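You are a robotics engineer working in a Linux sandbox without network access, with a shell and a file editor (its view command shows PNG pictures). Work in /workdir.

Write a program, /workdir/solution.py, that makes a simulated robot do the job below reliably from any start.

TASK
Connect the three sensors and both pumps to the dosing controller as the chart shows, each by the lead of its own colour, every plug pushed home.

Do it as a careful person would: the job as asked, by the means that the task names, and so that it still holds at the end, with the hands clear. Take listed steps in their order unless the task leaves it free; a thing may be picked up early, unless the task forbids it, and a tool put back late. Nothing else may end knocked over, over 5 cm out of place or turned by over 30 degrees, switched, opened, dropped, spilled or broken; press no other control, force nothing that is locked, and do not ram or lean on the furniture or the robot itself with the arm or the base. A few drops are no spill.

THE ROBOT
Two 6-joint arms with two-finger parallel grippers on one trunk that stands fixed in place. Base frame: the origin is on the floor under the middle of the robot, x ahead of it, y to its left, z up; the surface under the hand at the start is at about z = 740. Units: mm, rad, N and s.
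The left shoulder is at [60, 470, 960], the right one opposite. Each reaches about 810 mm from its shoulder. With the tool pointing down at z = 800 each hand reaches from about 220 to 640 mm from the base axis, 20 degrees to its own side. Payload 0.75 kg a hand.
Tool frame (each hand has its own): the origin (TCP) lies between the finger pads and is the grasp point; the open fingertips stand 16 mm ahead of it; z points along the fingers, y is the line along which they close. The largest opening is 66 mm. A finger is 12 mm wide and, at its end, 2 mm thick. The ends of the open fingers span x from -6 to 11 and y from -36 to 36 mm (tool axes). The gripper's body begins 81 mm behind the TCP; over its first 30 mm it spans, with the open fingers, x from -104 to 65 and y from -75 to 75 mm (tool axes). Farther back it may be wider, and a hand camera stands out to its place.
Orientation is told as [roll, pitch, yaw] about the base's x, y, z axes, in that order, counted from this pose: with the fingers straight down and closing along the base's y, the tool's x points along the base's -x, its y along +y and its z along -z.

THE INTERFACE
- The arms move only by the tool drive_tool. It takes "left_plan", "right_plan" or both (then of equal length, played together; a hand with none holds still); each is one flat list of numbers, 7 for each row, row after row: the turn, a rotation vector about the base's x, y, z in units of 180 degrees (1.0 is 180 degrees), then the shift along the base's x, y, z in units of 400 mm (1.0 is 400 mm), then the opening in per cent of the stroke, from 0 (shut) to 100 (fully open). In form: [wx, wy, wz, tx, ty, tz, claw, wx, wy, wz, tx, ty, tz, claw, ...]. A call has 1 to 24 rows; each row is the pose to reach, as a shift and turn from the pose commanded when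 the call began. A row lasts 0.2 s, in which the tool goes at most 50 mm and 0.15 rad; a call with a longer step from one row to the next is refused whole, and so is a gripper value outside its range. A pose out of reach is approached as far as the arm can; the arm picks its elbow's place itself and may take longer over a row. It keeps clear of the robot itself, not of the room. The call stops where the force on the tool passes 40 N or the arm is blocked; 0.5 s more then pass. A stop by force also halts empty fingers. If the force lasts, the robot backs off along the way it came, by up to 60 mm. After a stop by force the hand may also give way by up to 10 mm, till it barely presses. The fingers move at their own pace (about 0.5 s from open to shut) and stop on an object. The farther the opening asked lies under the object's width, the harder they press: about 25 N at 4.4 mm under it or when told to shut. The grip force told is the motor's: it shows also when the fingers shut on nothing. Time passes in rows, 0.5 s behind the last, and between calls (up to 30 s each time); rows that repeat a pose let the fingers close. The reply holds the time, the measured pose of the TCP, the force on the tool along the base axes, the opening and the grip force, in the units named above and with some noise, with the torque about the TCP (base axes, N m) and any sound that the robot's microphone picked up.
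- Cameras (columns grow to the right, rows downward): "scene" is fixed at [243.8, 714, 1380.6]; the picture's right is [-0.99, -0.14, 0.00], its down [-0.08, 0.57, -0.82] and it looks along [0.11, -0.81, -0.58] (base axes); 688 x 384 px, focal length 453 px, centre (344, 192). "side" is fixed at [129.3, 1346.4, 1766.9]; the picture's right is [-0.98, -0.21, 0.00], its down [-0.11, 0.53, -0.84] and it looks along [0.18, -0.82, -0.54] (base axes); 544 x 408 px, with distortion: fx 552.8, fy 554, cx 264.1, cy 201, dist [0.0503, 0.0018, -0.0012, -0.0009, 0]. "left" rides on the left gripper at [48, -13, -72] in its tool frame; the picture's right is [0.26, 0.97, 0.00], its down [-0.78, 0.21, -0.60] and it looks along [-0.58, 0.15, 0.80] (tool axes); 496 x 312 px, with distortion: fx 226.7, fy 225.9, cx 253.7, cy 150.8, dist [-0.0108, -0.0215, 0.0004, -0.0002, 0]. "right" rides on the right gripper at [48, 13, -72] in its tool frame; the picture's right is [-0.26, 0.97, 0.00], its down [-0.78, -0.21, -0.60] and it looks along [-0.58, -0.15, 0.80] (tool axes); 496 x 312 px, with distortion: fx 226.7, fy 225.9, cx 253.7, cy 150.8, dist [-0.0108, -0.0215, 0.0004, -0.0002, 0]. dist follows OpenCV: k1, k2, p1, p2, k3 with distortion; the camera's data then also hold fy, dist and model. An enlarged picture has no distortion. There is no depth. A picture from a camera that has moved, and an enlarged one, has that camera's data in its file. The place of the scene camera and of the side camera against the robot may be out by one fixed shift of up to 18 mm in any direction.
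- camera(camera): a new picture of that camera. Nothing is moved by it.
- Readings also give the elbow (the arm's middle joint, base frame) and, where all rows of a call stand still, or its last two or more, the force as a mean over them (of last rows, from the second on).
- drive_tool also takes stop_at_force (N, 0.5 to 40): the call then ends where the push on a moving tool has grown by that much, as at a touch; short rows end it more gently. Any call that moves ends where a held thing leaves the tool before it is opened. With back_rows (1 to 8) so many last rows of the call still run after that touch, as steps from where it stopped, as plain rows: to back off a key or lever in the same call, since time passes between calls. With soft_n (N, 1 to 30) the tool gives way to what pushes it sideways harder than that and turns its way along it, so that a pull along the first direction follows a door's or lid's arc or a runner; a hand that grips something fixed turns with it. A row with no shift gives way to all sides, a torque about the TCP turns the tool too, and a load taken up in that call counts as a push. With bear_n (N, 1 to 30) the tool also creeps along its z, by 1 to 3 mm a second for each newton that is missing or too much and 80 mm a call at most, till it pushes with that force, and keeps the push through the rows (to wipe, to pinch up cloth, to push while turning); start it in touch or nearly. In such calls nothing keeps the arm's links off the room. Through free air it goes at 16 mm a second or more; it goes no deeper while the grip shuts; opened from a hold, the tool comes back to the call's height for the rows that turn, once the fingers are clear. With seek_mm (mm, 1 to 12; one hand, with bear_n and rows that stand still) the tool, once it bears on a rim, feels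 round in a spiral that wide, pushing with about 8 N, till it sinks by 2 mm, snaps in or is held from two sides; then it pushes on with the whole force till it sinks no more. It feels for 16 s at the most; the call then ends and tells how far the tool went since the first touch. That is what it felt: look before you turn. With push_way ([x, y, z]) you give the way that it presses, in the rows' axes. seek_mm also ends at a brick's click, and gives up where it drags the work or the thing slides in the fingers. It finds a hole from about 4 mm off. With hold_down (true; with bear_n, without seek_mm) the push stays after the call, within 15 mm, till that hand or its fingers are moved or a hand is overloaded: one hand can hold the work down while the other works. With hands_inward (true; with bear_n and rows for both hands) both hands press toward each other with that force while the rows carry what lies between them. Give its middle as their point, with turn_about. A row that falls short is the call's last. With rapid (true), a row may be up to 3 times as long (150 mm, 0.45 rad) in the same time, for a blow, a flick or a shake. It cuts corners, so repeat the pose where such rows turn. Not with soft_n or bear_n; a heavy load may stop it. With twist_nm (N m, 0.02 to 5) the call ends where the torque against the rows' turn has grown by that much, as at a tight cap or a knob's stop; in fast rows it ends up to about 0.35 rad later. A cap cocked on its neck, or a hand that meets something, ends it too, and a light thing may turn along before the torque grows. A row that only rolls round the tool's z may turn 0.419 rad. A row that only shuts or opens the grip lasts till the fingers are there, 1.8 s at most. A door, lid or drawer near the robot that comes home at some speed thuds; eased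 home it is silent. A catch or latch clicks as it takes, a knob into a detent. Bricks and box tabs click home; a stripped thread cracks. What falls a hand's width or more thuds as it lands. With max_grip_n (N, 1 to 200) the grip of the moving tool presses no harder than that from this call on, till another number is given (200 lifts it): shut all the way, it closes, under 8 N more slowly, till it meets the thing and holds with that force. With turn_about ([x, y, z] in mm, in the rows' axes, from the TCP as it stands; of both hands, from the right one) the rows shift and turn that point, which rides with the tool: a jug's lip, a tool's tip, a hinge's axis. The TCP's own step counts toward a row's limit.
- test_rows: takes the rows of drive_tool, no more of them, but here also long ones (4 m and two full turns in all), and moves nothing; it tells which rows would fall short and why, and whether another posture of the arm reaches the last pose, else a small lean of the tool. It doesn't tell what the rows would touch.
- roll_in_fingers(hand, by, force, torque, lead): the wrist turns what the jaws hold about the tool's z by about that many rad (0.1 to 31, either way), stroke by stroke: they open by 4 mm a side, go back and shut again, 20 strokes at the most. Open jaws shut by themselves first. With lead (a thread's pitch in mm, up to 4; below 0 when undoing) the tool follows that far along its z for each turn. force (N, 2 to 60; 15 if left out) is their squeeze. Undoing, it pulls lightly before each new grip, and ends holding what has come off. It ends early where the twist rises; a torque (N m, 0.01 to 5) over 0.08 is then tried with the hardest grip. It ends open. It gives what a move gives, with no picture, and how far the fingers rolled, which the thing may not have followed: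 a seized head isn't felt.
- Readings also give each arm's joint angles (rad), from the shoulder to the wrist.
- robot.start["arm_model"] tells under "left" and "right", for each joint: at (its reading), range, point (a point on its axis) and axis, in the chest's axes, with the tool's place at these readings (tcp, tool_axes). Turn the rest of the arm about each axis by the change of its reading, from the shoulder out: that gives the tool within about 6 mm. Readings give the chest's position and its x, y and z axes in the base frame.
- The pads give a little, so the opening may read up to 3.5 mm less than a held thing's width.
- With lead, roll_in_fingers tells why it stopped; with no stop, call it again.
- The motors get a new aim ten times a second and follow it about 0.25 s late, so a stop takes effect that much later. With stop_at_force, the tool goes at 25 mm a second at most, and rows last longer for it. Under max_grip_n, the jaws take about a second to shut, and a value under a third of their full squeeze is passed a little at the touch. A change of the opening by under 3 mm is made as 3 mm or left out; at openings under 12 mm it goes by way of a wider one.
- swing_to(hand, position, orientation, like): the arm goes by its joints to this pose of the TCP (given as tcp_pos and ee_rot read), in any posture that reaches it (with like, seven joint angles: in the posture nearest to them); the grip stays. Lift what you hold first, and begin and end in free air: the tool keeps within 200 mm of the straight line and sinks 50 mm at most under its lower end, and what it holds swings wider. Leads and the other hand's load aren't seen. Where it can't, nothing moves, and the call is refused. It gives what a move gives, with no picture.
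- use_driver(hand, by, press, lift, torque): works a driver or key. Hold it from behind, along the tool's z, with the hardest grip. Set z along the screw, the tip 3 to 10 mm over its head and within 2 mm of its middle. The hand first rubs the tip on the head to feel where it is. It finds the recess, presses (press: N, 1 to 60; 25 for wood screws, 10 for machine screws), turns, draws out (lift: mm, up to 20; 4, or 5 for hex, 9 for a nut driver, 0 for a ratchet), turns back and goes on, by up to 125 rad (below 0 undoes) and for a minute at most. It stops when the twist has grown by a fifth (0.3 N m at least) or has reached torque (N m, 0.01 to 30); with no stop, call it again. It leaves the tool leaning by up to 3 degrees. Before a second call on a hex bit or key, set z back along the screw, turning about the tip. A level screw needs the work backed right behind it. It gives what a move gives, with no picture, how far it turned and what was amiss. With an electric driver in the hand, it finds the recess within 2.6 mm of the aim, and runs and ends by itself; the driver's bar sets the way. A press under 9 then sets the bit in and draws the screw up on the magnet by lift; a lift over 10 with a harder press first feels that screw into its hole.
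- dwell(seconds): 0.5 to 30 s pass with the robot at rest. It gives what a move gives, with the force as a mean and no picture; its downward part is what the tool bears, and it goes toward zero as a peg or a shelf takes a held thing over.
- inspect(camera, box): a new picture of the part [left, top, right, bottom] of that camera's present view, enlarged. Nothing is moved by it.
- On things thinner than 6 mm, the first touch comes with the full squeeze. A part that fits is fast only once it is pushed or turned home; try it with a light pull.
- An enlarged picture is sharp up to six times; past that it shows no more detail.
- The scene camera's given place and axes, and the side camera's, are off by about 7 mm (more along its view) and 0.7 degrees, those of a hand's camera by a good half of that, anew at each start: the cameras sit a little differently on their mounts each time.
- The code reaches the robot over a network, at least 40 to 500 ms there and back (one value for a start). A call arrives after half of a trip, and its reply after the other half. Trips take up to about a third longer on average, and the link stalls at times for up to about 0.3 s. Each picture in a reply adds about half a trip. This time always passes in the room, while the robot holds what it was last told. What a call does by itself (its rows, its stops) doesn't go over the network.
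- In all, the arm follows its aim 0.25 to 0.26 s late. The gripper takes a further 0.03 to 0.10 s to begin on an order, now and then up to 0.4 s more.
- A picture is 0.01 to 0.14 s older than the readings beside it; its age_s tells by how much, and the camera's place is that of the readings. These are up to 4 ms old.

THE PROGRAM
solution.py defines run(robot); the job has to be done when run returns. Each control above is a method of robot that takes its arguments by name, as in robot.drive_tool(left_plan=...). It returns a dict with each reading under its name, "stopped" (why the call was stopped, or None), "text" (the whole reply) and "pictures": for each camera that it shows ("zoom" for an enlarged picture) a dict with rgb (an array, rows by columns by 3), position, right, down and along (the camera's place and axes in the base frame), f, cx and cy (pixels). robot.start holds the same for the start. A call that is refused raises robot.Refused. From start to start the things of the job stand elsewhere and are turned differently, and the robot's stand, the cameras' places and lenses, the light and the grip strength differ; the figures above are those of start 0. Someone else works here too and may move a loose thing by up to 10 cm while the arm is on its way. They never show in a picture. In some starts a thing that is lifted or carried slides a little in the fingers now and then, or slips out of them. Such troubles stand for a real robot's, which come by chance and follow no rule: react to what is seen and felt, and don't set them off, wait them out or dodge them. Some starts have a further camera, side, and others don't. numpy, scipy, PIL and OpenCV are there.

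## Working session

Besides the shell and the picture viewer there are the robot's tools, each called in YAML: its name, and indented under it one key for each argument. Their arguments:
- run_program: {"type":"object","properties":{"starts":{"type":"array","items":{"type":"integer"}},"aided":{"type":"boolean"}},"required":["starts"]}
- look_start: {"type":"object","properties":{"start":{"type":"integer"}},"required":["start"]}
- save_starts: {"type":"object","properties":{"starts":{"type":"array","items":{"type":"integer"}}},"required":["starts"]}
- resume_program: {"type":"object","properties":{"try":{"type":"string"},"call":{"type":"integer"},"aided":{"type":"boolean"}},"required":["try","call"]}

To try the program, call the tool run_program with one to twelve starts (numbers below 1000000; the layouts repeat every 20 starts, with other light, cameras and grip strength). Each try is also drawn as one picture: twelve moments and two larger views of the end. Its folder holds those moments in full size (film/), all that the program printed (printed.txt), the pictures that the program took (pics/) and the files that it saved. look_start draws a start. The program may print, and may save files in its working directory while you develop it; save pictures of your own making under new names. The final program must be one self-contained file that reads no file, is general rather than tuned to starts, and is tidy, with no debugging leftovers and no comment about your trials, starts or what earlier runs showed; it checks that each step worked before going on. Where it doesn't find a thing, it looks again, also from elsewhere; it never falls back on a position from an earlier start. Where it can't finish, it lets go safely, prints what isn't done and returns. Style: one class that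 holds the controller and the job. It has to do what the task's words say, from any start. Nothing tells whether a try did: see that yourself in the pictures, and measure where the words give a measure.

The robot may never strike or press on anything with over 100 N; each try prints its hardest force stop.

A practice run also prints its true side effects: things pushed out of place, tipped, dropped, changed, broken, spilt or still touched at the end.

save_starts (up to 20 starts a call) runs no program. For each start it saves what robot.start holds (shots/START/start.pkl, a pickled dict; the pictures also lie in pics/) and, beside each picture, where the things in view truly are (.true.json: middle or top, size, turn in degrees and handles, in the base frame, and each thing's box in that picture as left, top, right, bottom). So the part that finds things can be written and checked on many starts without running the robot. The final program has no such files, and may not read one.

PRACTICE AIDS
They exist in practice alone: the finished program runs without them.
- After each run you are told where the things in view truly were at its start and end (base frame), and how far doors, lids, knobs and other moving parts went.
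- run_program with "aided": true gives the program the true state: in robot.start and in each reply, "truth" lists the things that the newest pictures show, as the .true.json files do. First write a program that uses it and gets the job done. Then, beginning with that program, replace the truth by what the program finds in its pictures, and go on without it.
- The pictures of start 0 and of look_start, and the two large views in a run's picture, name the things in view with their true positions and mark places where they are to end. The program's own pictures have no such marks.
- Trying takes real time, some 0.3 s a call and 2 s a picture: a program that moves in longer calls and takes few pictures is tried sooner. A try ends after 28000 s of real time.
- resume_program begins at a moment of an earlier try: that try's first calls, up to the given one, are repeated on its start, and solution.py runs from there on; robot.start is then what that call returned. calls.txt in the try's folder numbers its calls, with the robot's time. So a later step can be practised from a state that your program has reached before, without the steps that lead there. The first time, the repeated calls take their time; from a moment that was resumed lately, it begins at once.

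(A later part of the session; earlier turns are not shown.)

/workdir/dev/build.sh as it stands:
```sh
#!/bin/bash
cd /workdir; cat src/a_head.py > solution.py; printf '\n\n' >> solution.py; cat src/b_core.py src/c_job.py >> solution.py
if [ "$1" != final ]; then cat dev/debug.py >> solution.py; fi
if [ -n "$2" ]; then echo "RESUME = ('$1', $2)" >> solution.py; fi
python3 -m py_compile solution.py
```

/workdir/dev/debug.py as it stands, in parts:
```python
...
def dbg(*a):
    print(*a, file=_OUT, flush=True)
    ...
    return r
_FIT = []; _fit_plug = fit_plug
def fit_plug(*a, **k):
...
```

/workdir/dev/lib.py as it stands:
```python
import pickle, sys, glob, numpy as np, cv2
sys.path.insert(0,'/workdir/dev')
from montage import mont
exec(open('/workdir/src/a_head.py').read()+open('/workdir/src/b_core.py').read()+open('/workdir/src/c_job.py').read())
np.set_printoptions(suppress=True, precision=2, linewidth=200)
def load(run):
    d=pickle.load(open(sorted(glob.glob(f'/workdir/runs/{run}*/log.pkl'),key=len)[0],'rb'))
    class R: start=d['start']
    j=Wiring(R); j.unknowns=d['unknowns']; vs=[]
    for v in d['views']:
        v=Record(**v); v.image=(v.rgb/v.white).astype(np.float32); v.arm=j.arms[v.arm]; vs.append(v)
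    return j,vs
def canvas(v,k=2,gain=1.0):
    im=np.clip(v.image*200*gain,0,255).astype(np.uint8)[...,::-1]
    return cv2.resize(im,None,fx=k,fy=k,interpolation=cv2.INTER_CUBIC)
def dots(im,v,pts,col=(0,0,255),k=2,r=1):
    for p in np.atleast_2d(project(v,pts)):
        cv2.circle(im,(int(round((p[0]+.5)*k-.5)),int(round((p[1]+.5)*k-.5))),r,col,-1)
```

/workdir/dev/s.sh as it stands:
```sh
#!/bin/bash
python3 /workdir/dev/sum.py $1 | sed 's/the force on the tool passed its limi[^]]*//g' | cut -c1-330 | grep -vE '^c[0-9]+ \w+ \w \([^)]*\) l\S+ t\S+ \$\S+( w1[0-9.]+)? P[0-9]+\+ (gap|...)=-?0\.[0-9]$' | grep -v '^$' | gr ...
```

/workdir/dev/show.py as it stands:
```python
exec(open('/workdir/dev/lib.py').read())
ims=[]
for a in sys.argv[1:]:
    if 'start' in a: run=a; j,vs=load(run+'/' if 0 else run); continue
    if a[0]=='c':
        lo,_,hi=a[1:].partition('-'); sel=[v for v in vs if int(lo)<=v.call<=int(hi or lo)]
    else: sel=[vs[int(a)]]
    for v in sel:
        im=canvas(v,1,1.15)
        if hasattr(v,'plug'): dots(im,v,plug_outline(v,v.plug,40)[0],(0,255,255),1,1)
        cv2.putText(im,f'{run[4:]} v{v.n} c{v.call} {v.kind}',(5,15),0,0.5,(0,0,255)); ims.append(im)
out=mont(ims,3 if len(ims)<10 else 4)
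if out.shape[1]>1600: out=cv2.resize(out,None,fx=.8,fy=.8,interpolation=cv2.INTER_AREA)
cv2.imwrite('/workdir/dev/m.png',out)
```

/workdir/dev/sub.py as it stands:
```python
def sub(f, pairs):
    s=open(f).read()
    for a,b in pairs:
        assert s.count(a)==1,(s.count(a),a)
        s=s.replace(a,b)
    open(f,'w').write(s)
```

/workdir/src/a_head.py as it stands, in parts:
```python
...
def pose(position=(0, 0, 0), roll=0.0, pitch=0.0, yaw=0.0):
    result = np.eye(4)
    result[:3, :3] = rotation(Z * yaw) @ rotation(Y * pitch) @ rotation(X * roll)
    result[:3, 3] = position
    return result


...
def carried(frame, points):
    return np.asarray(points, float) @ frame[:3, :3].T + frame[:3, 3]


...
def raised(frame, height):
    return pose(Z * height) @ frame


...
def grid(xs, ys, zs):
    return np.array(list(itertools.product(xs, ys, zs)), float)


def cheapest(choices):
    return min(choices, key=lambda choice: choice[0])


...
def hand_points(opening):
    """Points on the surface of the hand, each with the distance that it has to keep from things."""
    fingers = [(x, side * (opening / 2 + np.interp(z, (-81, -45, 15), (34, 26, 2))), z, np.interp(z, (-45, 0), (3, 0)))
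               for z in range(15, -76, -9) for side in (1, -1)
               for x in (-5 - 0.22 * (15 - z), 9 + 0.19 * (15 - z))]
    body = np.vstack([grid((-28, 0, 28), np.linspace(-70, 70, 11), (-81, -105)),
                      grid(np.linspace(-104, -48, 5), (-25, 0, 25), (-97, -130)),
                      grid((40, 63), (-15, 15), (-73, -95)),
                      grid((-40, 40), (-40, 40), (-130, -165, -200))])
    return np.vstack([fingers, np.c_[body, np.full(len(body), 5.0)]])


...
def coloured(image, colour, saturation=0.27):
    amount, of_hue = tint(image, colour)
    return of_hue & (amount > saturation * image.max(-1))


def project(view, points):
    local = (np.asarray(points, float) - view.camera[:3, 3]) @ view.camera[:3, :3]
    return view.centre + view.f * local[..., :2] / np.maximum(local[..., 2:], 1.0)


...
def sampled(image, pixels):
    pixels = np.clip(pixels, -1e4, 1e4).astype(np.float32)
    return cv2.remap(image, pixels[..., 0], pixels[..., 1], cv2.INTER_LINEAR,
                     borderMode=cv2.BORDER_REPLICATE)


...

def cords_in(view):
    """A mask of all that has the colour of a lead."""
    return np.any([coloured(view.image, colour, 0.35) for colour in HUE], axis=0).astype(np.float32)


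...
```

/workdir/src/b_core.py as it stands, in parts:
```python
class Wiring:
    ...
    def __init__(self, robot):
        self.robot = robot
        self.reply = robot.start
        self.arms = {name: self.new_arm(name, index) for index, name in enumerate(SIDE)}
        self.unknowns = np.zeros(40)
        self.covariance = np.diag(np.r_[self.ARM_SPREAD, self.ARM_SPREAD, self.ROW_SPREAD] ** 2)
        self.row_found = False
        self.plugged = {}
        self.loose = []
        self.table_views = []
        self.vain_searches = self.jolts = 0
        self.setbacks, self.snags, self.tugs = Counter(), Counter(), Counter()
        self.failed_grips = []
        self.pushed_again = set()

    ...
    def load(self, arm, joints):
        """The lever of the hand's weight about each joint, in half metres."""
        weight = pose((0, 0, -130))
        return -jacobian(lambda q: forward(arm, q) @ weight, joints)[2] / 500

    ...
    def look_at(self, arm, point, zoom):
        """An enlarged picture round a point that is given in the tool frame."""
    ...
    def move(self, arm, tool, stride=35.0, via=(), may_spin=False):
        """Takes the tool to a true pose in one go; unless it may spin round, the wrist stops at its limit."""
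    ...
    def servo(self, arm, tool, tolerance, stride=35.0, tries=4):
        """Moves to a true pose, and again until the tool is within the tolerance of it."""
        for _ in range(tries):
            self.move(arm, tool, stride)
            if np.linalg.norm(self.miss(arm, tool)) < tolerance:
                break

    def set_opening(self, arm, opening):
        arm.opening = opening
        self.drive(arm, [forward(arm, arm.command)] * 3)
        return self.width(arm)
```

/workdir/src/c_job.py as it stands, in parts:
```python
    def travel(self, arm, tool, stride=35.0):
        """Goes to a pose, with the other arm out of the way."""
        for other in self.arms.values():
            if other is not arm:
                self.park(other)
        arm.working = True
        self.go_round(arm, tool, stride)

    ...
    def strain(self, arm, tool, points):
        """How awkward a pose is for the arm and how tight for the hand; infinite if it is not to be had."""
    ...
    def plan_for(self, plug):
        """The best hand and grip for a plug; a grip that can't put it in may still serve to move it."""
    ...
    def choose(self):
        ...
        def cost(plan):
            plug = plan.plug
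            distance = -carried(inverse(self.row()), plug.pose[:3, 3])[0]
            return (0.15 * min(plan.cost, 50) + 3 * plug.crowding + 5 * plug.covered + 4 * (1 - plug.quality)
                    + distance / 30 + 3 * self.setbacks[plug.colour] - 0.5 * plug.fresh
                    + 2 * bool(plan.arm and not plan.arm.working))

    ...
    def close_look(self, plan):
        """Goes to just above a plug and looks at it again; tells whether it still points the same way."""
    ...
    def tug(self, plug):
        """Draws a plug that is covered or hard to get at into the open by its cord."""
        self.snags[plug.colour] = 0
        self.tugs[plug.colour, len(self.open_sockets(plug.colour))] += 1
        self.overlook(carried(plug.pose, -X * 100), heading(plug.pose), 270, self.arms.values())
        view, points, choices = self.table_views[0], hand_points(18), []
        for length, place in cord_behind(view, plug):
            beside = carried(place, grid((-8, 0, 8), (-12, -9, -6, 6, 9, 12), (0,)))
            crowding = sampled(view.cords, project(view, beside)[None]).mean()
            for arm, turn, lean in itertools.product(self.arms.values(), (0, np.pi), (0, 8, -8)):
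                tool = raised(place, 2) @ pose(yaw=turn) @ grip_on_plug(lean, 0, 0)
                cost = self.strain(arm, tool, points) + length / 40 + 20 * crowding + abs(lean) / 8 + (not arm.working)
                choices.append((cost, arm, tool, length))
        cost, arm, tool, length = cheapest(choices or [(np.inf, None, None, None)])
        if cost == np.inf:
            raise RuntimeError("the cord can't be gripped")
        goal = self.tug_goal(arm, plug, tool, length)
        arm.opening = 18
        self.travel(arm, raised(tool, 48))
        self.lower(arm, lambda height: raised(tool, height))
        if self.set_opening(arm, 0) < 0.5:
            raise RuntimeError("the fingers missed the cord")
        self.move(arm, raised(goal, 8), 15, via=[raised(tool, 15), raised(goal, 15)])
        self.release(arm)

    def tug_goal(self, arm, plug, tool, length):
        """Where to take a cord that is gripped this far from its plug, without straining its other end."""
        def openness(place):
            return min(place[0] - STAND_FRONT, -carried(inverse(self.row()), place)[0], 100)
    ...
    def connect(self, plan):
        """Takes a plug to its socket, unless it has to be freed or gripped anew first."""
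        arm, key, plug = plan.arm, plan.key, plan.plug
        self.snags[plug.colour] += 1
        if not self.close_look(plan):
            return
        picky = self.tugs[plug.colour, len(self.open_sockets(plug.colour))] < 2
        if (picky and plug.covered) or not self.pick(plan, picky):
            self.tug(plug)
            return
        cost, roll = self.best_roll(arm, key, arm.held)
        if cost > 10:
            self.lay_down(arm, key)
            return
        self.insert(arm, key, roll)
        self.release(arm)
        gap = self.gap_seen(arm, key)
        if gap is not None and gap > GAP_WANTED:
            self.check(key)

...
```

View /workdir/dev/m.png

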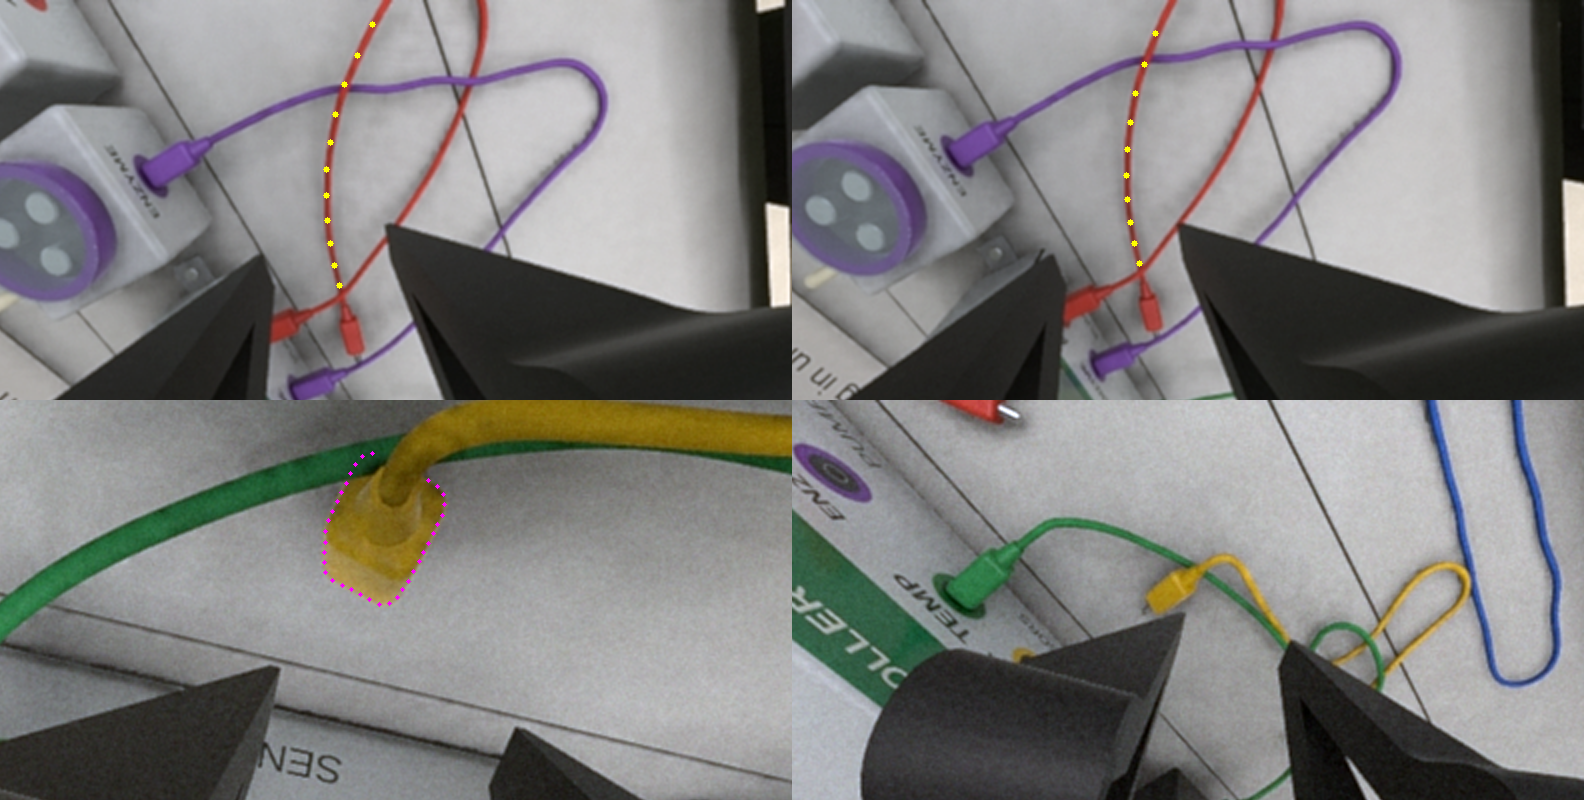

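```bash
cd /workdir && python3 - <<'EOF'
exec(open('dev/sub.py').read())
sub('src/a_head.py',[
("""def cords_in(view):""",'''def cord_shift(far, near, colour, place):
    """How far a place on a cord, which may be off the table, truly lies from where the far view put it."""
    sight = (far.camera[:3, 3] - place[:3, 3]) / (far.camera[2, 3] - place[2, 3])
    heights, asides, _ = grid(range(0, 46, 3), range(-4, 5), (0,)).T
    shifts = np.outer(heights, sight) + np.outer(asides, place[:3, 1])
    points = shifts[:, None] + carried(place, grid(range(-6, 7, 2), (-2, 0, 2), (0,)))
    cover = sampled(coloured(near.image, colour).astype(np.float32), project(near, points)).mean(1)
    return shifts[np.argmax(cover - heights / 200 - np.abs(asides) / 30)]


def cords_in(view):''')])
sub('src/b_core.py',[("        self.failed_grips = []\n","        self.failed_grips, self.tugged_at = [], []\n")])
sub('src/c_job.py',[
("""            crowding = sampled(view.cords, project(view, beside)[None]).mean()
""","""            trouble = (20 * sampled(view.cords, project(view, beside)[None]).mean() + length / 40
                       + 2 * sum(np.linalg.norm(place[:3, 3] - tried) < 25 for tried in self.tugged_at))
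"""),
("""                cost = self.strain(arm, tool, points) + length / 40 + 20 * crowding + abs(lean) / 8 + (not arm.working)
                choices.append((cost, arm, tool, length))
        cost, arm, tool, length = cheapest(choices or [(np.inf, None, None, None)])
""","""                cost = self.strain(arm, tool, points) + trouble + abs(lean) / 8 + (not arm.working)
                choices.append((cost, arm, tool, place, length))
        cost, arm, tool, place, length = cheapest(choices or [[np.inf] * 5])
"""),
("""        goal = self.tug_goal(arm, plug, tool, length)
        arm.opening = 18
        self.travel(arm, raised(tool, 48))
""","""        self.tugged_at.append(place[:3, 3])
        goal = self.tug_goal(arm, plug, tool, length)
        arm.opening = 18
        self.travel(arm, raised(tool, 55))
        tool = pose(cord_shift(view, self.look_at(arm, (0, 0, 50), 1.6), plug.colour, place) * [1, 1, 0.7]) @ tool
"""),
("""        arm, key, plug = plan.arm, plan.key, plan.plug
        self.snags[plug.colour] += 1
        if not self.close_look(plan):
            return
""","""        self.snags[plan.plug.colour] += 1
        if not self.close_look(plan):
            plan = self.plan_for(plan.plug)
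            if plan.arm is None or not self.close_look(plan):
                raise RuntimeError("the plug does not lie as it seemed to")
        arm, key, plug = plan.arm, plan.key, plan.plug
"""),
])
sub('dev/debug.py',[("_FIT = []; _fit_plug","""_cord_shift = cord_shift
def cord_shift(far, near, *a):
    r = _cord_shift(far, near, *a); dbg(f"  cord shift v{near.n}", r); return r
_FIT = []; _fit_plug""")])
import pickle
s,_=pickle.load(open(f'runs/032_start57/states.pkl','rb')); print([k for k in sorted(s) if 490<k<530])
EOF
sed -n 506,514p runs/032_start57/calls.txt
```

```text
[492, 512, 526]
506 861.7 s drive_tool
507 863.6 s drive_tool
508 864.9 s drive_tool
509 866.5 s drive_tool
510 868.8 s drive_tool
511 869.2 s inspect
512 873.3 s drive_tool
513 876.6 s drive_tool
514 877.0 s inspect
```

```bash
cd /workdir && dev/build.sh 032_start57 512
```

```text
(no output)
```

resume_program:
  try: "032_start57"
  call: 510

```text
start 57: the program ran to its end; ended at 1105 s after 150 calls; force stops 1, the hardest at 40 N; side effects: none; picture: runs/033_start57/film.png
truly, at the start (base frame, mm): blue lead middle [236.0, 158.0, 743.0]; blue plug middle [204.0, 23.0, 747.0], turned -122.0 degrees; blue plug middle [244.0, 19.0, 747.0], turned -93.0 degrees; yellow lead middle [401.0, 144.0, 744.0]; yellow plug middle [295.0, 49.0, 747.0], turned 99.0 degrees; yellow plug middle [329.0, 29.0, 747.0], turned -166.0 degrees; green lead middle [423.0, 183.0, 744.0]; green plug middle [400.0, 44.0, 747.0], turned -87.0 degrees; green plug middle [442.0, 45.0, 747.0], turned 123.0 degrees; purple lead middle [359.0, -301.0, 743.0]; purple plug middle [296.0, -179.0, 747.0], turned -14.0 degrees; purple plug middle [334.0, -166.0, 747.0], turned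 -5.0 degrees; red lead middle [460.0, -173.0, 780.0]; red plug middle [393.0, -74.0, 747.0], turned 17.0 degrees; red plug middle [426.0, -52.0, 747.0], turned 63.0 degrees
truly, at the end (base frame, mm): blue lead middle [343.0, 212.0, 763.0]; blue plug middle [468.0, 100.0, 785.0], turned -92.0 degrees; blue plug middle [468.0, 325.0, 785.0], turned -97.0 degrees; yellow lead middle [359.0, 159.0, 762.0]; yellow plug middle [468.0, 55.0, 785.0], turned -79.0 degrees; yellow plug middle [468.0, 262.0, 785.0], turned -96.0 degrees; green lead middle [381.0, 132.0, 761.0]; green plug middle [468.0, 10.0, 785.0], turned 93.0 degrees; green plug middle [468.0, 199.0, 785.0], turned 103.0 degrees; purple lead middle [340.0, -144.0, 758.0]; purple plug middle [466.0, -50.0, 785.0], turned 89.0 degrees; purple plug middle [466.0, -210.0, 785.0], turned -62.0 degrees; red lead middle [381.0, -211.0, 773.0]; red plug middle [466.0, -100.0, 785.0], turned -143.0 degrees; red plug middle [466.0, -305.0, 785.0], turned 89.0 degrees
tug: the fingers missed the cord
connect: the plug can't be made out between the fingers
all ten plugs are home
```

```bash
cd /workdir && dev/s.sh 033; grep "cord shift" runs/033*/dbg.txt; sed -n '/start41/,/END/p' /tmp/s32.txt | cut -c1-280
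```

```text
===== 033_start57
c4 red N (439,-55 h76 c0.0) None [TUG c4 re(439,-55,747 h76 q1.00 c0.0*)] [tug right [ 392.1 -181.5  755. ] to [ 272.1 -181.5  755. ] length 136] [XX c13 t889.1 tug: the fingers missed the cord]
c17 red N (439,-55 h76 c0.0) None [TUG c17 re(439,-55,747 h76 q1.00 c0.0*)] [tug right [ 407.6 -154.   756.4] to [ 287.6 -154.   756.4] length 104]
c32 red r (375,-101 h64 c0.9) l8 t22 $2.3 [XX c42 t936.2 measure_held: the plug can't be made out between the fingers] [LAY c43 red]
CHECK c78 t996.0 red=-0.5 pud=-0.4 rec=2.7 [AGAIN c84 rec 2.7] rec=-0.6 puc=-0.3 grc=1.4 [AGAIN c103 grc 1.4] grc=-0.1 yec=-0.2 blc=-0.2 grd=-0.2 yed=-0.1 bld=0.0
END plugged 10 setbacks {'red': 4.0, 'green': 1, 'yellow': 2.5, 'blue': 1} calls 151 t 1104.8 wall 2195 cpu 9
  cord shift v2 [-0.  0.  0.]
  cord shift v5 [ 0.9 -0.5  0. ]
===== 032_start41
c31 grd l (528,143 h-124 c0.0) l32 t17 $9.5 w15.4 [[FAULT lift c44]] [XX c52 t73.1 measure_held: the plug has slipped out] gap=None gap=None gap=None [AGAIN c60 grd 2.2] [XX c68 t94.7 put_right: the plug is not in its socket]
c103 rec l (421,111 h72 c0.0) l-8 t27 $4.6 [[FAULT front c122]] [XX c125 t174.1 press: the plug has slipped out] gap=inf
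c202 red r (559,6 h10 c0.0) l16 t32 $7.3 [[FAULT push c223]] [!40N] P4+ gap=0.5
c267 rec l (484,84 h74 c0.0) l-16 t22 $10.3 [!40N] P7+ gap=0.9 gap=0.8 [AGAIN c300 rec 0.8] gap=-0.5
c316 puc l (370,5 h72 c0.0) l-16 t22 $7.5 [[FAULT slide c327]] [!40N] P6+ gap=0.3
c380 grd l (516,176 h-23 c1.3) l8 t27 $1.8 [XX c382 t531.5 close_look: the plug is no longer where it was]
c384 grd l (513,180 h158 c1.6) l-16 t-12 $15.0 [XX c387 t540.9 close_look: the plug is no longer where it was]
c389 grc l (504,182 h-109 c0.6) l32 t22 $12.4 [TUG c389 gr(504,182,746 h-109 q0.58 c0.6*)] [XX c391 t546.6 tug: the cord can't be gripped]
c393 grc l (504,180 h-111 c0.6) l32 t22 $12.3 [XX c395 t552.6 close_look: the plug is no longer where it was]
c397 grc l (504,180 h-110 c0.6) l24 t12 $13.1 [XX c408 t571.7 pick: the fingers hold 7.0 mm, not a plug]
c412 grd l (539,168 h-106 c0.1) l24 t-12 $20.7 [TUG c412 gr(539,168,746 h-106 q0.56 c0.1*)] [XX c414 t582.4 tug: the cord can't be gripped]
c416 grd l (539,162 h-104 c0.0C) l24 t2 $18.3 [!40N] [XX c420 t590.1 move: stopped in row 2 (left hand): ]
c424 grc l (481,189 h-126 c0.2C) l16 t22 $4.5 w14.0 [! c434 t611.3 ['heard: thud']] [XX c435 t611.3 measure_held: the plug has slipped out]
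c439 grc l (485,188 h-121 c0.0) l24 t32 $6.3 [TUG c439 gr(485,188,746 h-121 q1.00 c0.0*)] [tug left [503.8 223.1 756.4] to [473.8 313.1 756.4] length 40]
c485 grd l (539,164 h-103 c0.0) l24 t2 $20.0 [!40N] [XX c489 t686.8 move: stopped in row 2 (left hand): ]
c493 grd l (539,165 h-104 c0.0) l24 t2 $22.6 [!40N] [XX c497 t697.5 move: stopped in row 2 (left hand): ]
c501 grd l (540,165 h-104 c0.0) l32 t-12 $23.7 [TUG c501 gr(540,165,745 h-104 q0.74 c0.0*)] [tug left [501. 284. 755.] to [381. 314. 755.] length 136] [XX c510 t720.1 tug: the fingers missed the cord]
c515 grd N (542,177 h-100 c0.0) None [TUG c515 gr(542,177,745 h-100 q0.82 c0.0*)] [tug left [433.8 267.1 755. ] to [343.8 177.1 755. ] length 248] [! c527 t751.6 ['heard: pop']]
c532 grd N (553,174 h-63 c0.0) None [TUG c532 gr(553,174,746 h-63 q1.00 c0.0*)] [tug left [458.1 265.2 755. ] to [368.1 295.2 755. ] length 136]
CHECK c573 t816.2 bld=0.5 yed=0.4 grd=-0.2 blc=inf yec=1.8 [AGAIN c583 yec 1.8] yec=0.6 grc=0.2 puc=0.4 rec=-0.6 pud=-0.7 red=0.0
END plugged 10 setbacks {'green': 15.0, 'red': 1} calls 665 t 930.5 wall 1716 cpu 61
```

```bash
cd /workdir && python3 dev/show.py 033_start57 1 2 4 5 7 8 9 && sed -n '/PLAN c4 /,/PLAN c17/p' runs/033_start57/dbg.txt | cut -c1-170
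```

```text
PLAN c4 t875.8 red None re(439,-55,747 h76 q1.00 c0.0*) None
 TUG c4 re(439,-55,747 h76 q1.00 c0.0*)
    move right c5 t878.3 to [ 404.1 -158.6  930.8] err [-2.5 -0.9 -7.9] [-1.2  1.  -0. ] F [7.2, 7.7, -2.4] 
  table v1 re(439,-55,747 h76 q1.00 c0.0*)
  tug right [ 392.1 -181.5  755. ] to [ 272.1 -181.5  755. ] length 136
    move right c7 t881.0 to [ 392.1 -181.5  810. ] err [-0.4 -1.3  5.8] [ 0.5 -0.2  0.8] F [8.8, 8.3, -2.1] 
  cord shift v2 [-0.  0.  0.]
    move right c9 t883.2 to [ 392.1 -181.5  785. ] err [ 1.   2.6 -1.5] [-0.1 -0.1 -0.2] F [-7.6, -7.0, 3.9] 
    move right c10 t884.5 to [ 392.1 -181.5  771. ] err [-1.4 -0.6 -0.5] [ 0.1 -0.1  0.4] F [2.9, 3.2, 4.3] 
    move right c11 t886.0 to [ 392.1 -181.5  762. ] err [-1.4 -0.9 -0.6] [-0.2  0.2  0.3] F [-8.1, -7.4, 3.3] 
    move right c12 t887.5 to [ 392.1 -181.5  755. ] err [-0.2 -0.4  1.1] [-0.2  0.2  0.2] F [-10.6, -8.6, 7.6] 
  jaws 0 -> 0.0 29.6
XX c13 t889.1 tug: the fingers missed the cord
  jaws 30 -> 30.0 0.0
    move right c15 t894.0 to [ 387.5 -181.2  811.3] err [ 1.8 -0.3 -4.2] [-0.1  0.  -0.5] F [6.8, 6.0, -5.2] via
    move right c16 t896.0 to [425.4 -88.8 878.3] err [ 2.1  0.3 -4.4] [-0.4  0.3 -0.3] F [-12.3, -12.7, -1.0] 
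  table v3 re(439,-55,747 h76 q1.00 c0.0*)
PLAN c17 t896.0 red None re(439,-55,747 h76 q1.00 c0.0*) None
```

View /workdir/dev/m.png

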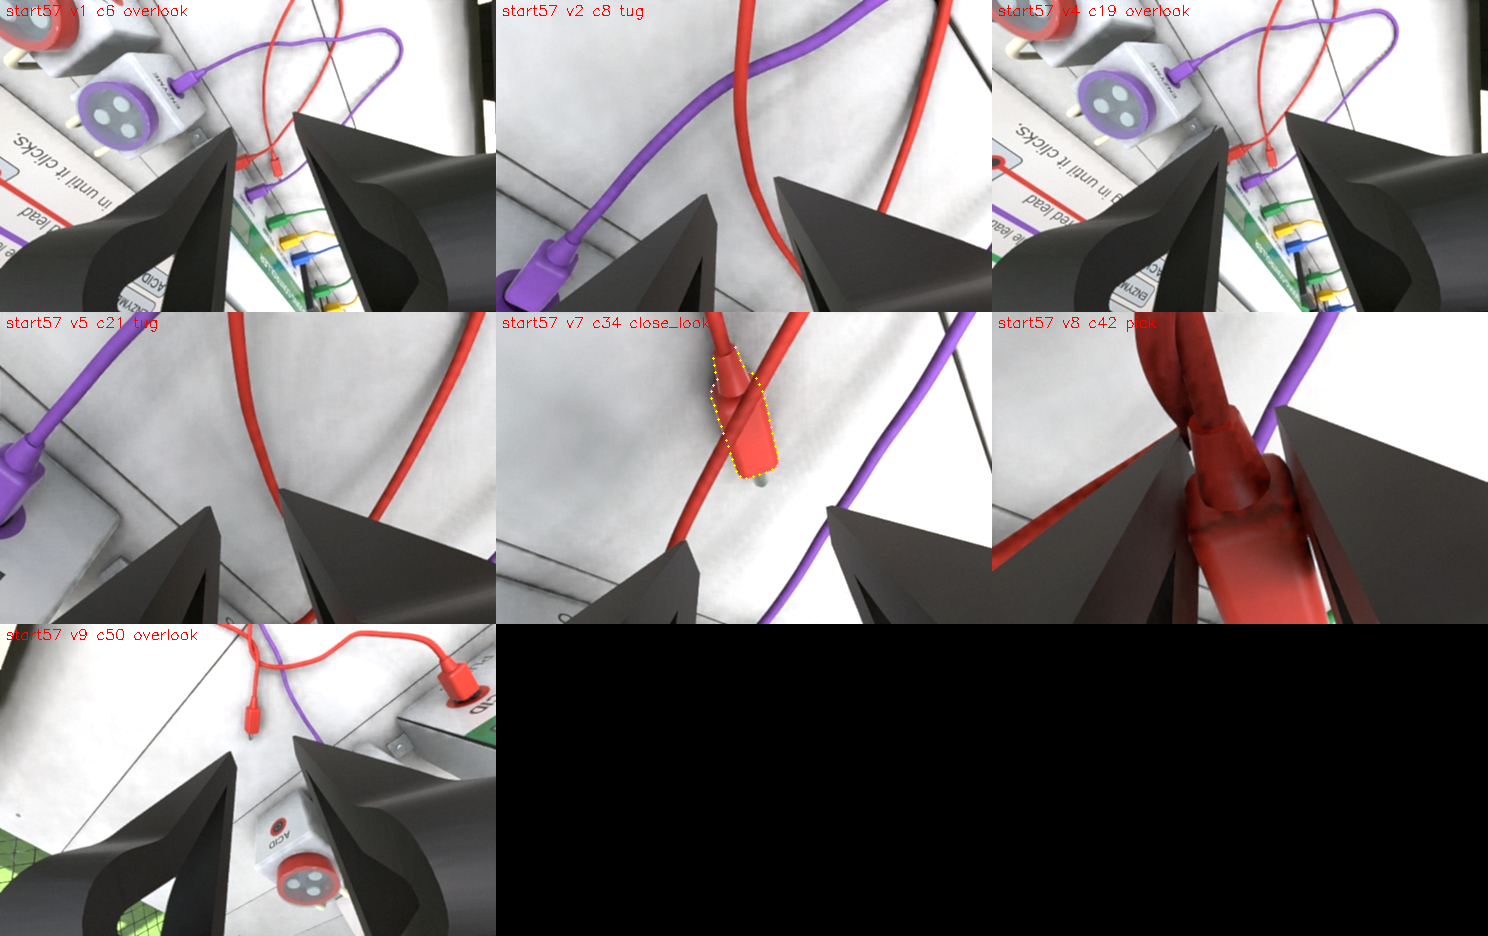

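```bash
cd /workdir && python3 dev/show.py 032_start41 c378-420 c484-496 && sed -n '/PLAN c485 /,/PLAN c501/p' runs/032_start41/dbg.txt | cut -c1-170
```

```text
PLAN c485 t681.5 grd left gr(539,164,745 h-103 q0.82 c0.0*) lean 24 tilt 2 cost 20.0
    move left c486 t684.1 to [514.3 169.6 802.7] err [ 3.  -2.1  6. ] [-0.4 -0.6 -0.2] F [11.1, -6.9, -0.8] 
  close v118 gr(538,161,745 h-103 q0.82 c0.0*) 0 28
    move left c488 t685.6 to [520.8 165.7 786.3] err [ 0.7 -0.5 -1.3] [-0.  -0.  -0.1] F [-18.0, 10.5, 10.0] 
  !! c489 t686.8 ['stopped in row 2 (left hand): the force on the tool passed its limit at 40 N (the readings are from after the stop); the commanded pose is now the meas
XX c489 t686.8 move: stopped in row 2 (left hand): the force on the tool passed its limit at 40 N (the readings are from after the stop); the commanded pose is now the me
  jaws 30 -> 28.3 0.1
    move left c491 t690.0 to [503.  166.7 833.4] err [-0.1  1.2 -5.1] [ 0.   0.3 -0.1] F [12.7, -9.5, -6.5] via
    move left c492 t692.4 to [518.  190.4 877.1] err [-0.3  0.7 -0.9] [ 0.6 -0.2 -0.4] F [-16.8, 10.3, -1.8] 
  table v119 gr(539,165,745 h-104 q0.74 c0.0*)
PLAN c493 t692.4 grd left gr(539,165,745 h-104 q0.74 c0.0*) lean 24 tilt 2 cost 22.6
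    move left c494 t695.0 to [514.6 171.3 802.7] err [ 0.1  0.5 -5.1] [-0.5  0.5  0.2] F [14.1, -9.6, -5.7] 
  close v120 gr(538,161,746 h-103 q0.74 c0.0*) 0 28
    move left c496 t696.3 to [520.9 165.6 786.3] err [ 0.7 -1.1  4.1] [-0.3 -0.3 -0.2] F [-14.3, 11.0, 8.7] 
  !! c497 t697.5 ['stopped in row 2 (left hand): the force on the tool passed its limit at 40 N (the readings are from after the stop); the commanded pose is now the meas
XX c497 t697.5 move: stopped in row 2 (left hand): the force on the tool passed its limit at 40 N (the readings are from after the stop); the commanded pose is now the me
  jaws 30 -> 28.6 0.0
    move left c499 t700.7 to [502.8 165.7 839. ] err [-0.7  1.5 -3. ] [-0.1  0.  -0.4] F [12.1, -9.1, -7.1] via
    move left c500 t703.2 to [518.  190.3 877.6] err [-1.8  1.8 -3.7] [ 0.8 -0.1  0.1] F [-6.1, 3.6, 1.8] 
  table v121 gr(540,165,745 h-104 q0.74 c0.0*)
PLAN c501 t703.2 grd left gr(540,165,745 h-104 q0.74 c0.0*) lean 32 tilt -12 cost 23.7
```

View /workdir/dev/m.png

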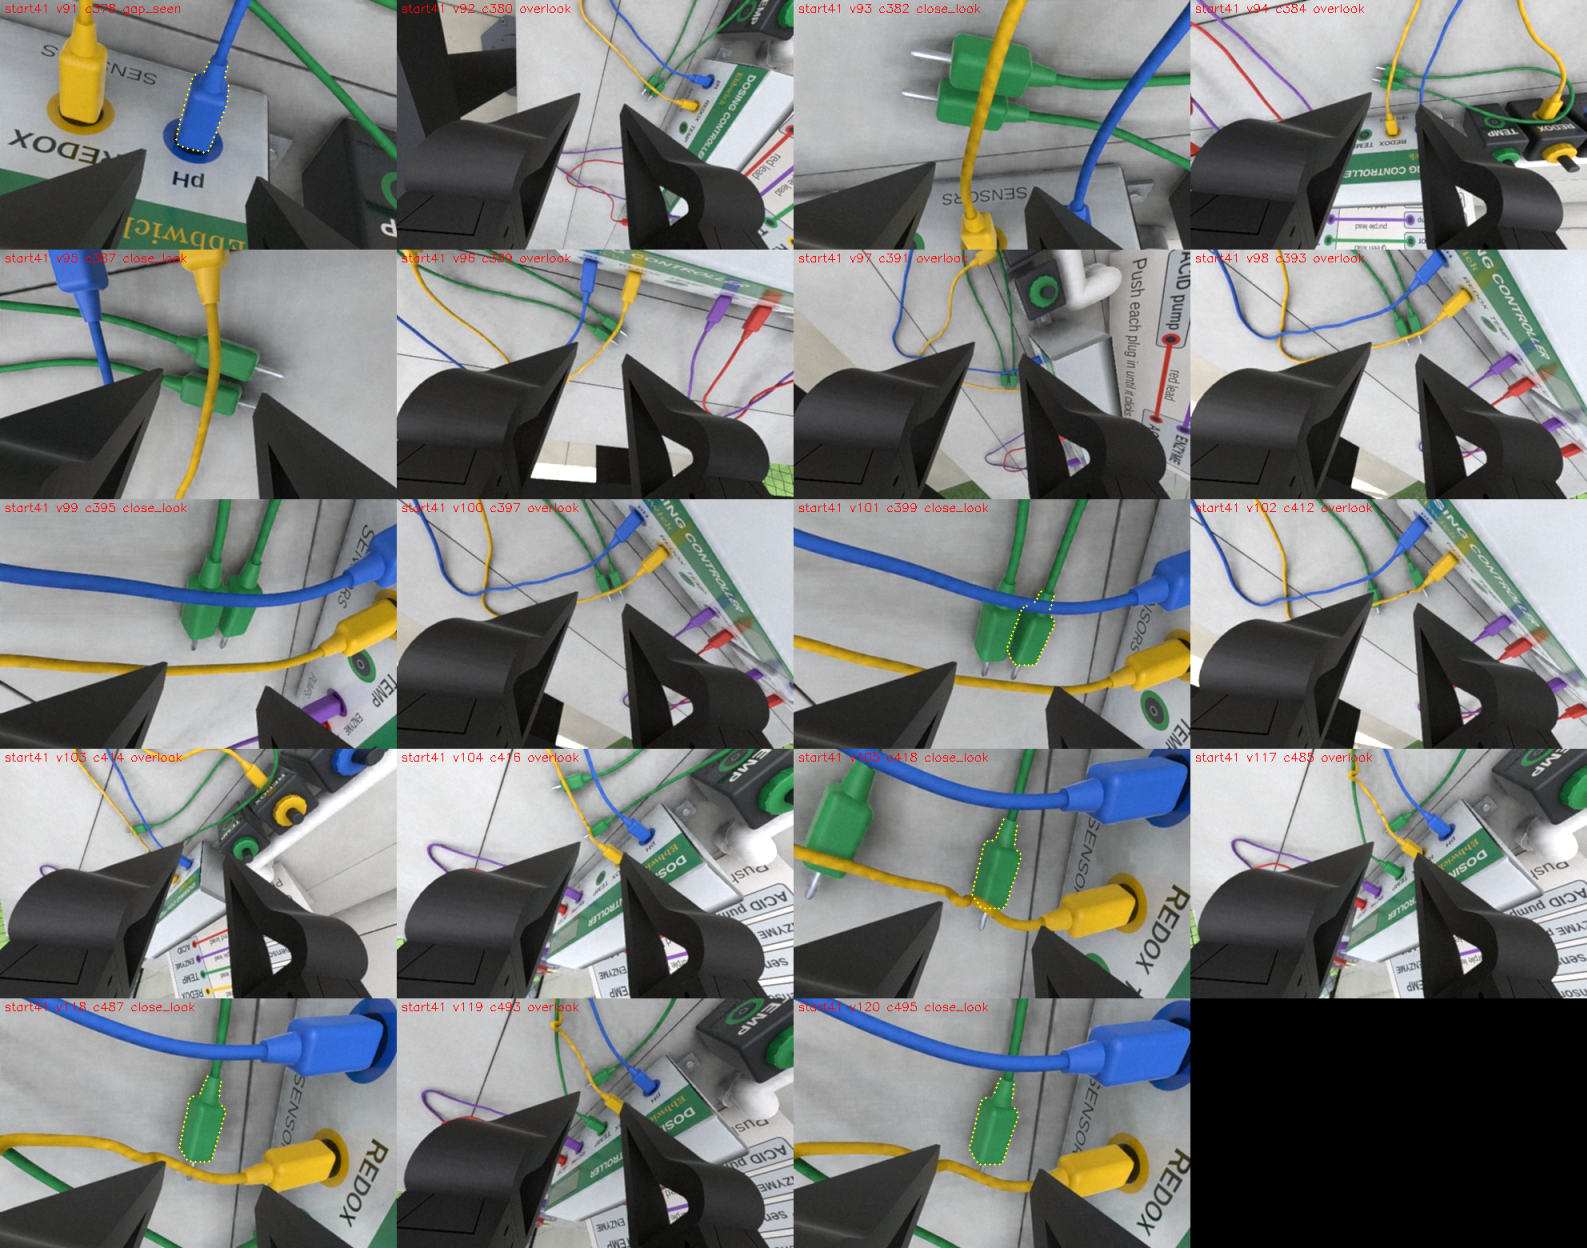

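```bash
cd /workdir && python3 - <<'EOF'
exec(open('dev/sub.py').read())
sub('src/a_head.py',[
("for x in (-5 - 0.22 * (15 - z), 9 + 0.19 * (15 - z))]","for x in (-5 - 0.22 * (15 - z), 2, 9 + 0.19 * (15 - z))]")])
sub('src/c_job.py',[
("3 * self.setbacks[plug.colour] - 0.5","self.setbacks[plug.colour] ** 2 - 0.5"),
("""        if self.set_opening(arm, 0) < 0.5:
            raise RuntimeError("the fingers missed the cord")
        self.move(arm, raised(goal, 8), 15, via=[raised(tool, 15), raised(goal, 15)])
""","""        if self.set_opening(arm, 0) < 0.5:
            self.set_opening(arm, 18)
            tool = raised(tool, 22)
            self.servo(arm, tool, 2.5)
            if self.set_opening(arm, 0) < 0.5:
                raise RuntimeError("the fingers missed the cord")
        self.move(arm, raised(goal, 8), 15, via=[raised(tool, 15), raised(goal, 15)])
"""),
])
EOF
dev/build.sh 032_start57 512; sed -n '/start5[3489]/,/END/p' /tmp/s32.txt | cut -c1-250 | grep -v FAULT
```

```text
===== 032_start53
c61 grd l (423,8 h-116 c0.0) l32 t27 $10.6 [XX c69 t98.9 pick: the fingers hold 0.0 mm, not a plug]
c135 grd l (432,2 h-110 c0.0) l24 t2 $16.6 w14.3 [LAY c147 grd]
c480 blc N (183,-120 h-122 c0.0) None [TUG c480 bl(183,-120,746 h-122 q0.99 c0.0*)] [tug left [267.6   6.2 755. ] to [387.6   6.2 755. ] length 152]
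END plugged 10 setbacks {'red': 1, 'green': 2, 'yellow': 2, 'blue': 0.5} calls 552 t 777.8 wall 1327 cpu 55
===== 032_start54
c376 blc l (419,21 h-22 c0.5) l0 t22 $4.0 w17.6 [CAUGHT v94] [TUG c386 bl(419,22,751 h-26 q0.86 c0.4)] [tug left [370.7  49.8 755. ] to [340.7 139.8 755. ] length 56] [!40N] [XX c395 t560.8 move: stopped in row 9 (left hand): ]
c433 red r (387,-184 h81 c0.4) l0 t32 $2.0 P7+ gap=None
CHECK c491 t687.9 red=-0.2 pud=2.6 [AGAIN c495 pud 2.6] pud=-0.2 rec=-0.6 puc=-0.3 grc=-0.3 yec=2.7 [AGAIN c518 yec 2.7] yec=0.1 blc=-0.2 grd=-0.0 yed=0.4 bld=-0.0
END plugged 10 setbacks {'red': 1, 'green': 1, 'purple': 1, 'blue': 2} calls 565 t 779.2 wall 1380 cpu 53
===== 032_start58
c189 red r (508,-192 h121 c0.0) l-32 t-12 $20.9 w15.4 [LAY c200 red]
c433 blc l (334,141 h-73 c0.8) l-8 t22 $2.0 [TUG c435 bl(338,140,747 h-96 q0.46 c0.1C*)] [tug left [355.8 242.4 755. ] to [265.8 302.4 755. ] length 104]
c451 blc l (295,203 h-58 c0.0) l-8 t32 $2.8 [!40N] [XX c457 t612.9 move: stopped in row 3 (left hand): ]
END plugged 10 setbacks {'red': 1, 'green': 1, 'purple': 1, 'blue': 1} calls 518 t 689.3 wall 1214 cpu 53
===== 032_start59
c116 red r (503,29 h89 c0.0) l-32 t22 $8.5 w15.1 P8- [SHED c144] P7+ gap=-0.6
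c231 yec l (500,312 h72 c0.0) l-24 t22 $6.4
c389 pud N (503,94 h94 c0.1) None [TUG c389 pu(503,94,745 h94 q0.71 c0.1*)] [tug right [409.8 -62.5 755. ] to [259.8 -62.5 755. ] length 200]
CHECK c505 t783.1 red=-0.5 pud=-0.3 rec=0.6 puc=-0.2 grc=0.4 yec=-0.1 blc=-0.1 grd=0.9 [AGAIN c522 grd 0.9] grd=0.2 yed=-0.1 bld=0.6
CHECK c542 t832.6 bld=0.5 yed=-0.1 grd=0.2 blc=-0.2 yec=-0.1 grc=0.3 puc=-0.4 rec=0.7 [AGAIN c559 rec 0.7] rec=-0.4 pud=-0.2 red=-0.7
END plugged 10 setbacks {'purple': 1.5, 'green': 1, 'yellow': 2} calls 598 t 907.4 wall 1531 cpu 52
```

resume_program:
  try: "032_start57"
  call: 510

```text
start 57: the program ran to its end; ended at 1094 s after 142 calls; force stops 0; side effects: none; picture: runs/034_start57/film.png
truly, at the start (base frame, mm): blue lead middle [236.0, 158.0, 743.0]; blue plug middle [204.0, 23.0, 747.0], turned -122.0 degrees; blue plug middle [244.0, 19.0, 747.0], turned -93.0 degrees; yellow lead middle [401.0, 144.0, 744.0]; yellow plug middle [295.0, 49.0, 747.0], turned 99.0 degrees; yellow plug middle [329.0, 29.0, 747.0], turned -166.0 degrees; green lead middle [423.0, 183.0, 744.0]; green plug middle [400.0, 44.0, 747.0], turned -87.0 degrees; green plug middle [442.0, 45.0, 747.0], turned 123.0 degrees; purple lead middle [359.0, -301.0, 743.0]; purple plug middle [296.0, -179.0, 747.0], turned -14.0 degrees; purple plug middle [334.0, -166.0, 747.0], turned -5.0 degrees; red lead middle [460.0, -173.0, 780.0]; red plug middle [393.0, -74.0, 747.0], turned 17.0 degrees; red plug middle [426.0, -52.0, 747.0], turned 63.0 degrees
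truly, at the end (base frame, mm): blue lead middle [343.0, 212.0, 763.0]; blue plug middle [468.0, 100.0, 785.0], turned -92.0 degrees; blue plug middle [468.0, 325.0, 785.0], turned -97.0 degrees; yellow lead middle [359.0, 159.0, 762.0]; yellow plug middle [468.0, 55.0, 785.0], turned -78.0 degrees; yellow plug middle [468.0, 262.0, 785.0], turned -95.0 degrees; green lead middle [381.0, 132.0, 761.0]; green plug middle [468.0, 10.0, 785.0], turned 92.0 degrees; green plug middle [468.0, 199.0, 785.0], turned 104.0 degrees; purple lead middle [337.0, -136.0, 762.0]; purple plug middle [466.0, -50.0, 785.0], turned 89.0 degrees; purple plug middle [466.0, -210.0, 785.0], turned -89.0 degrees; red lead middle [359.0, -199.0, 780.0]; red plug middle [466.0, -100.0, 785.0], turned 92.0 degrees; red plug middle [466.0, -305.0, 785.0], turned -92.0 degrees
all ten plugs are home
```

```bash
cd /workdir && dev/s.sh 034; grep -m6 "jaws" runs/034*/dbg.txt
```

```text
===== 034_start57
c4 red N (439,-55 h76 c0.0) None [TUG c4 re(439,-55,747 h76 q1.00 c0.0*)] [tug right [ 391.2 -181.7  755. ] to [ 271.2 -181.7  755. ] length 136]
c23 red r (393,-108 h49 c0.0) l0 t17 $1.3 [! c34 t928.1 ['heard: pop']] P6+ gap=-0.7
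CHECK c50 t949.7 red=-0.6 pud=-0.3 rec=inf puc=-0.3 grc=1.4 [AGAIN c60 grc 1.4] grc=-0.2 yec=-0.2 blc=-0.3 grd=-0.2 yed=-0.1 bld=0.1
END plugged 10 setbacks {'red': 1.5, 'green': 1, 'yellow': 2.5, 'blue': 1} calls 143 t 1093.9 wall 515 cpu 8
  jaws 0 -> 0.0 29.9
  jaws 18 -> 17.9 0.2
  jaws 0 -> 2.1 33.2
  jaws 30 -> 30.2 0.0
  jaws 0 -> 12.9 32.3
  jaws 30 -> 29.8 0.0
```

```bash
cd /workdir && sed -n '/TUG c386/,/XX/p' runs/032_start54/dbg.txt | cut -c1-170; sed -n '/TUG c404/,/XX/p' runs/032_start57/dbg.txt | cut -c1-170;  sed -n '/PLAN c451/,/XX/p' runs/032_start58/dbg.txt | cut -c1-170; python3 dev/show.py 032_start54 c376-402 032_start58 c448-465 032_start57 c404-418
```

```text
 TUG c386 bl(419,22,751 h-26 q0.86 c0.4)
    move left c387 t549.1 to [324.   54.4 949.8] err [1.9 0.7 5.2] [ 0.7 -1.1  0.2] F [-1.4, 0.8, -8.7] 
  table v95 bl(419,22,751 h-26 q0.86 c0.4) re(390,-185,746 h81 q0.81 c0.7*) re(367,-177,747 h93 q0.55 c0.2)
  tug left [370.7  49.8 755. ] to [340.7 139.8 755. ] length 56
    move left c389 t552.4 to [370.7  49.8 803. ] err [ 0.1  2.5 -0.2] [-0.9  0.6  0.5] F [1.8, -3.1, 5.2] 
    move left c390 t553.5 to [370.7  49.8 785. ] err [-2.6  3.6 -3.8] [ 0.8  0.5 -0. ] F [-9.3, 13.7, 4.7] 
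    move left c391 t554.5 to [370.7  49.8 771. ] err [-1.7 -0.6 -1.5] [-0.   0.5  0.1] F [-8.9, 12.0, 3.8] 
    move left c392 t555.8 to [370.7  49.8 762. ] err [ 1.2 -1.8 -0.1] [-0.3 -0.3 -0. ] F [3.1, -3.3, 5.0] 
    move left c393 t557.1 to [370.7  49.8 755. ] err [0.  0.1 1.4] [ 0.1  0.  -0.2] F [-7.1, 8.2, 7.7] 
  jaws 0 -> 2.7 32.0
  !! c395 t560.8 ['stopped in row 9 (left hand): the force on the tool passed its limit at 40 N (the readings are from after the stop); the commanded pose is now the meas
XX c395 t560.8 move: stopped in row 9 (left hand): the force on the tool passed its limit at 40 N (the readings are from after the stop); the commanded pose is now the me
 TUG c404 ye(413,68,746 h-3 q0.75 c0.2*)
    move left c405 t700.9 to [302.9  63.5 934.2] err [ 2.  -1.4 -3.3] [ 0.3 -0.1  0.2] F [-0.4, 0.4, -7.1] 
  table v98 bl(208,24,745 h-95 q1.00 c0.0) ye(413,68,746 h-3 q0.75 c0.2*) re(439,-57,748 h73 q0.68 c0.0*)
  tug left [382.1  99.2 755. ] to [292.1 129.2 755. ] length 56
    move left c407 t705.4 to [382.1  99.2 803. ] err [-4.4  2.9 -0.8] [0.7 1.7 0.1] F [2.5, -3.1, 4.3] 
    move left c408 t706.7 to [382.1  99.2 785. ] err [0.4 0.4 0. ] [-0.1  0.4  0. ] F [1.9, -1.5, 4.6] 
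    move left c409 t708.0 to [382.1  99.2 771. ] err [ 1.   0.2 -0.2] [-0.1 -0.2 -0.1] F [4.1, -2.4, 4.1] 
    move left c410 t709.6 to [382.1  99.2 762. ] err [ 0.8 -1.5  1.1] [-0.2 -0.2 -0.2] F [-9.9, 11.6, 3.9] 
    move left c411 t711.3 to [382.1  99.2 755. ] err [ 1.4 -1.6  5.2] [-0.3 -0.3  0.1] F [2.7, -3.4, 13.5] 
    move left c412 t712.6 to [382.1  99.2 755. ] err [ 1.4 -1.6  5. ] [-0.5 -0.3 -0.3] F [6.3, -7.5, 16.7] 
  jaws 0 -> 2.7 33.4
  !! c415 t718.1 ['stopped in row 8 (left hand): the force on the tool passed its limit at 40 N (the readings are from after the stop); the commanded pose is now the meas
XX c415 t718.1 move: stopped in row 8 (left hand): the force on the tool passed its limit at 40 N (the readings are from after the stop); the commanded pose is now the me
PLAN c451 t603.5 blc left bl(295,203,746 h-58 q1.00 c0.0*) lean -8 tilt 32 cost 2.8
    move left c452 t607.6 to [299.  212.4 806.5] err [-4.2  4.9  3.4] [ 0.2  0.6 -0.8] F [7.2, -4.4, -6.7] 
  close v112 bl(295,202,747 h-58 q1.00 c0.0*) 0 28
    move left c454 t609.0 to [297.3 210.3 789.9] err [-3.2  2.6 -3.6] [0.8 0.1 0.1] F [-4.0, 5.1, 4.0] 
    move left c455 t610.0 to [295.6 209.3 776. ] err [-0.1 -0.4 -0.7] [ 0.1  0.3 -0.2] F [-3.7, 3.7, 6.3] 
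    move left c456 t611.5 to [294.6 208.6 767.1] err [-2.1  1.6 -0.9] [ 0.3  0.2 -0. ] F [2.3, -0.5, 4.3] 
  !! c457 t612.9 ['stopped in row 3 (left hand): the force on the tool passed its limit at 40 N (the readings are from after the stop); the commanded pose is now the meas
XX c457 t612.9 move: stopped in row 3 (left hand): the force on the tool passed its limit at 40 N (the readings are from after the stop); the commanded pose is now the me
```

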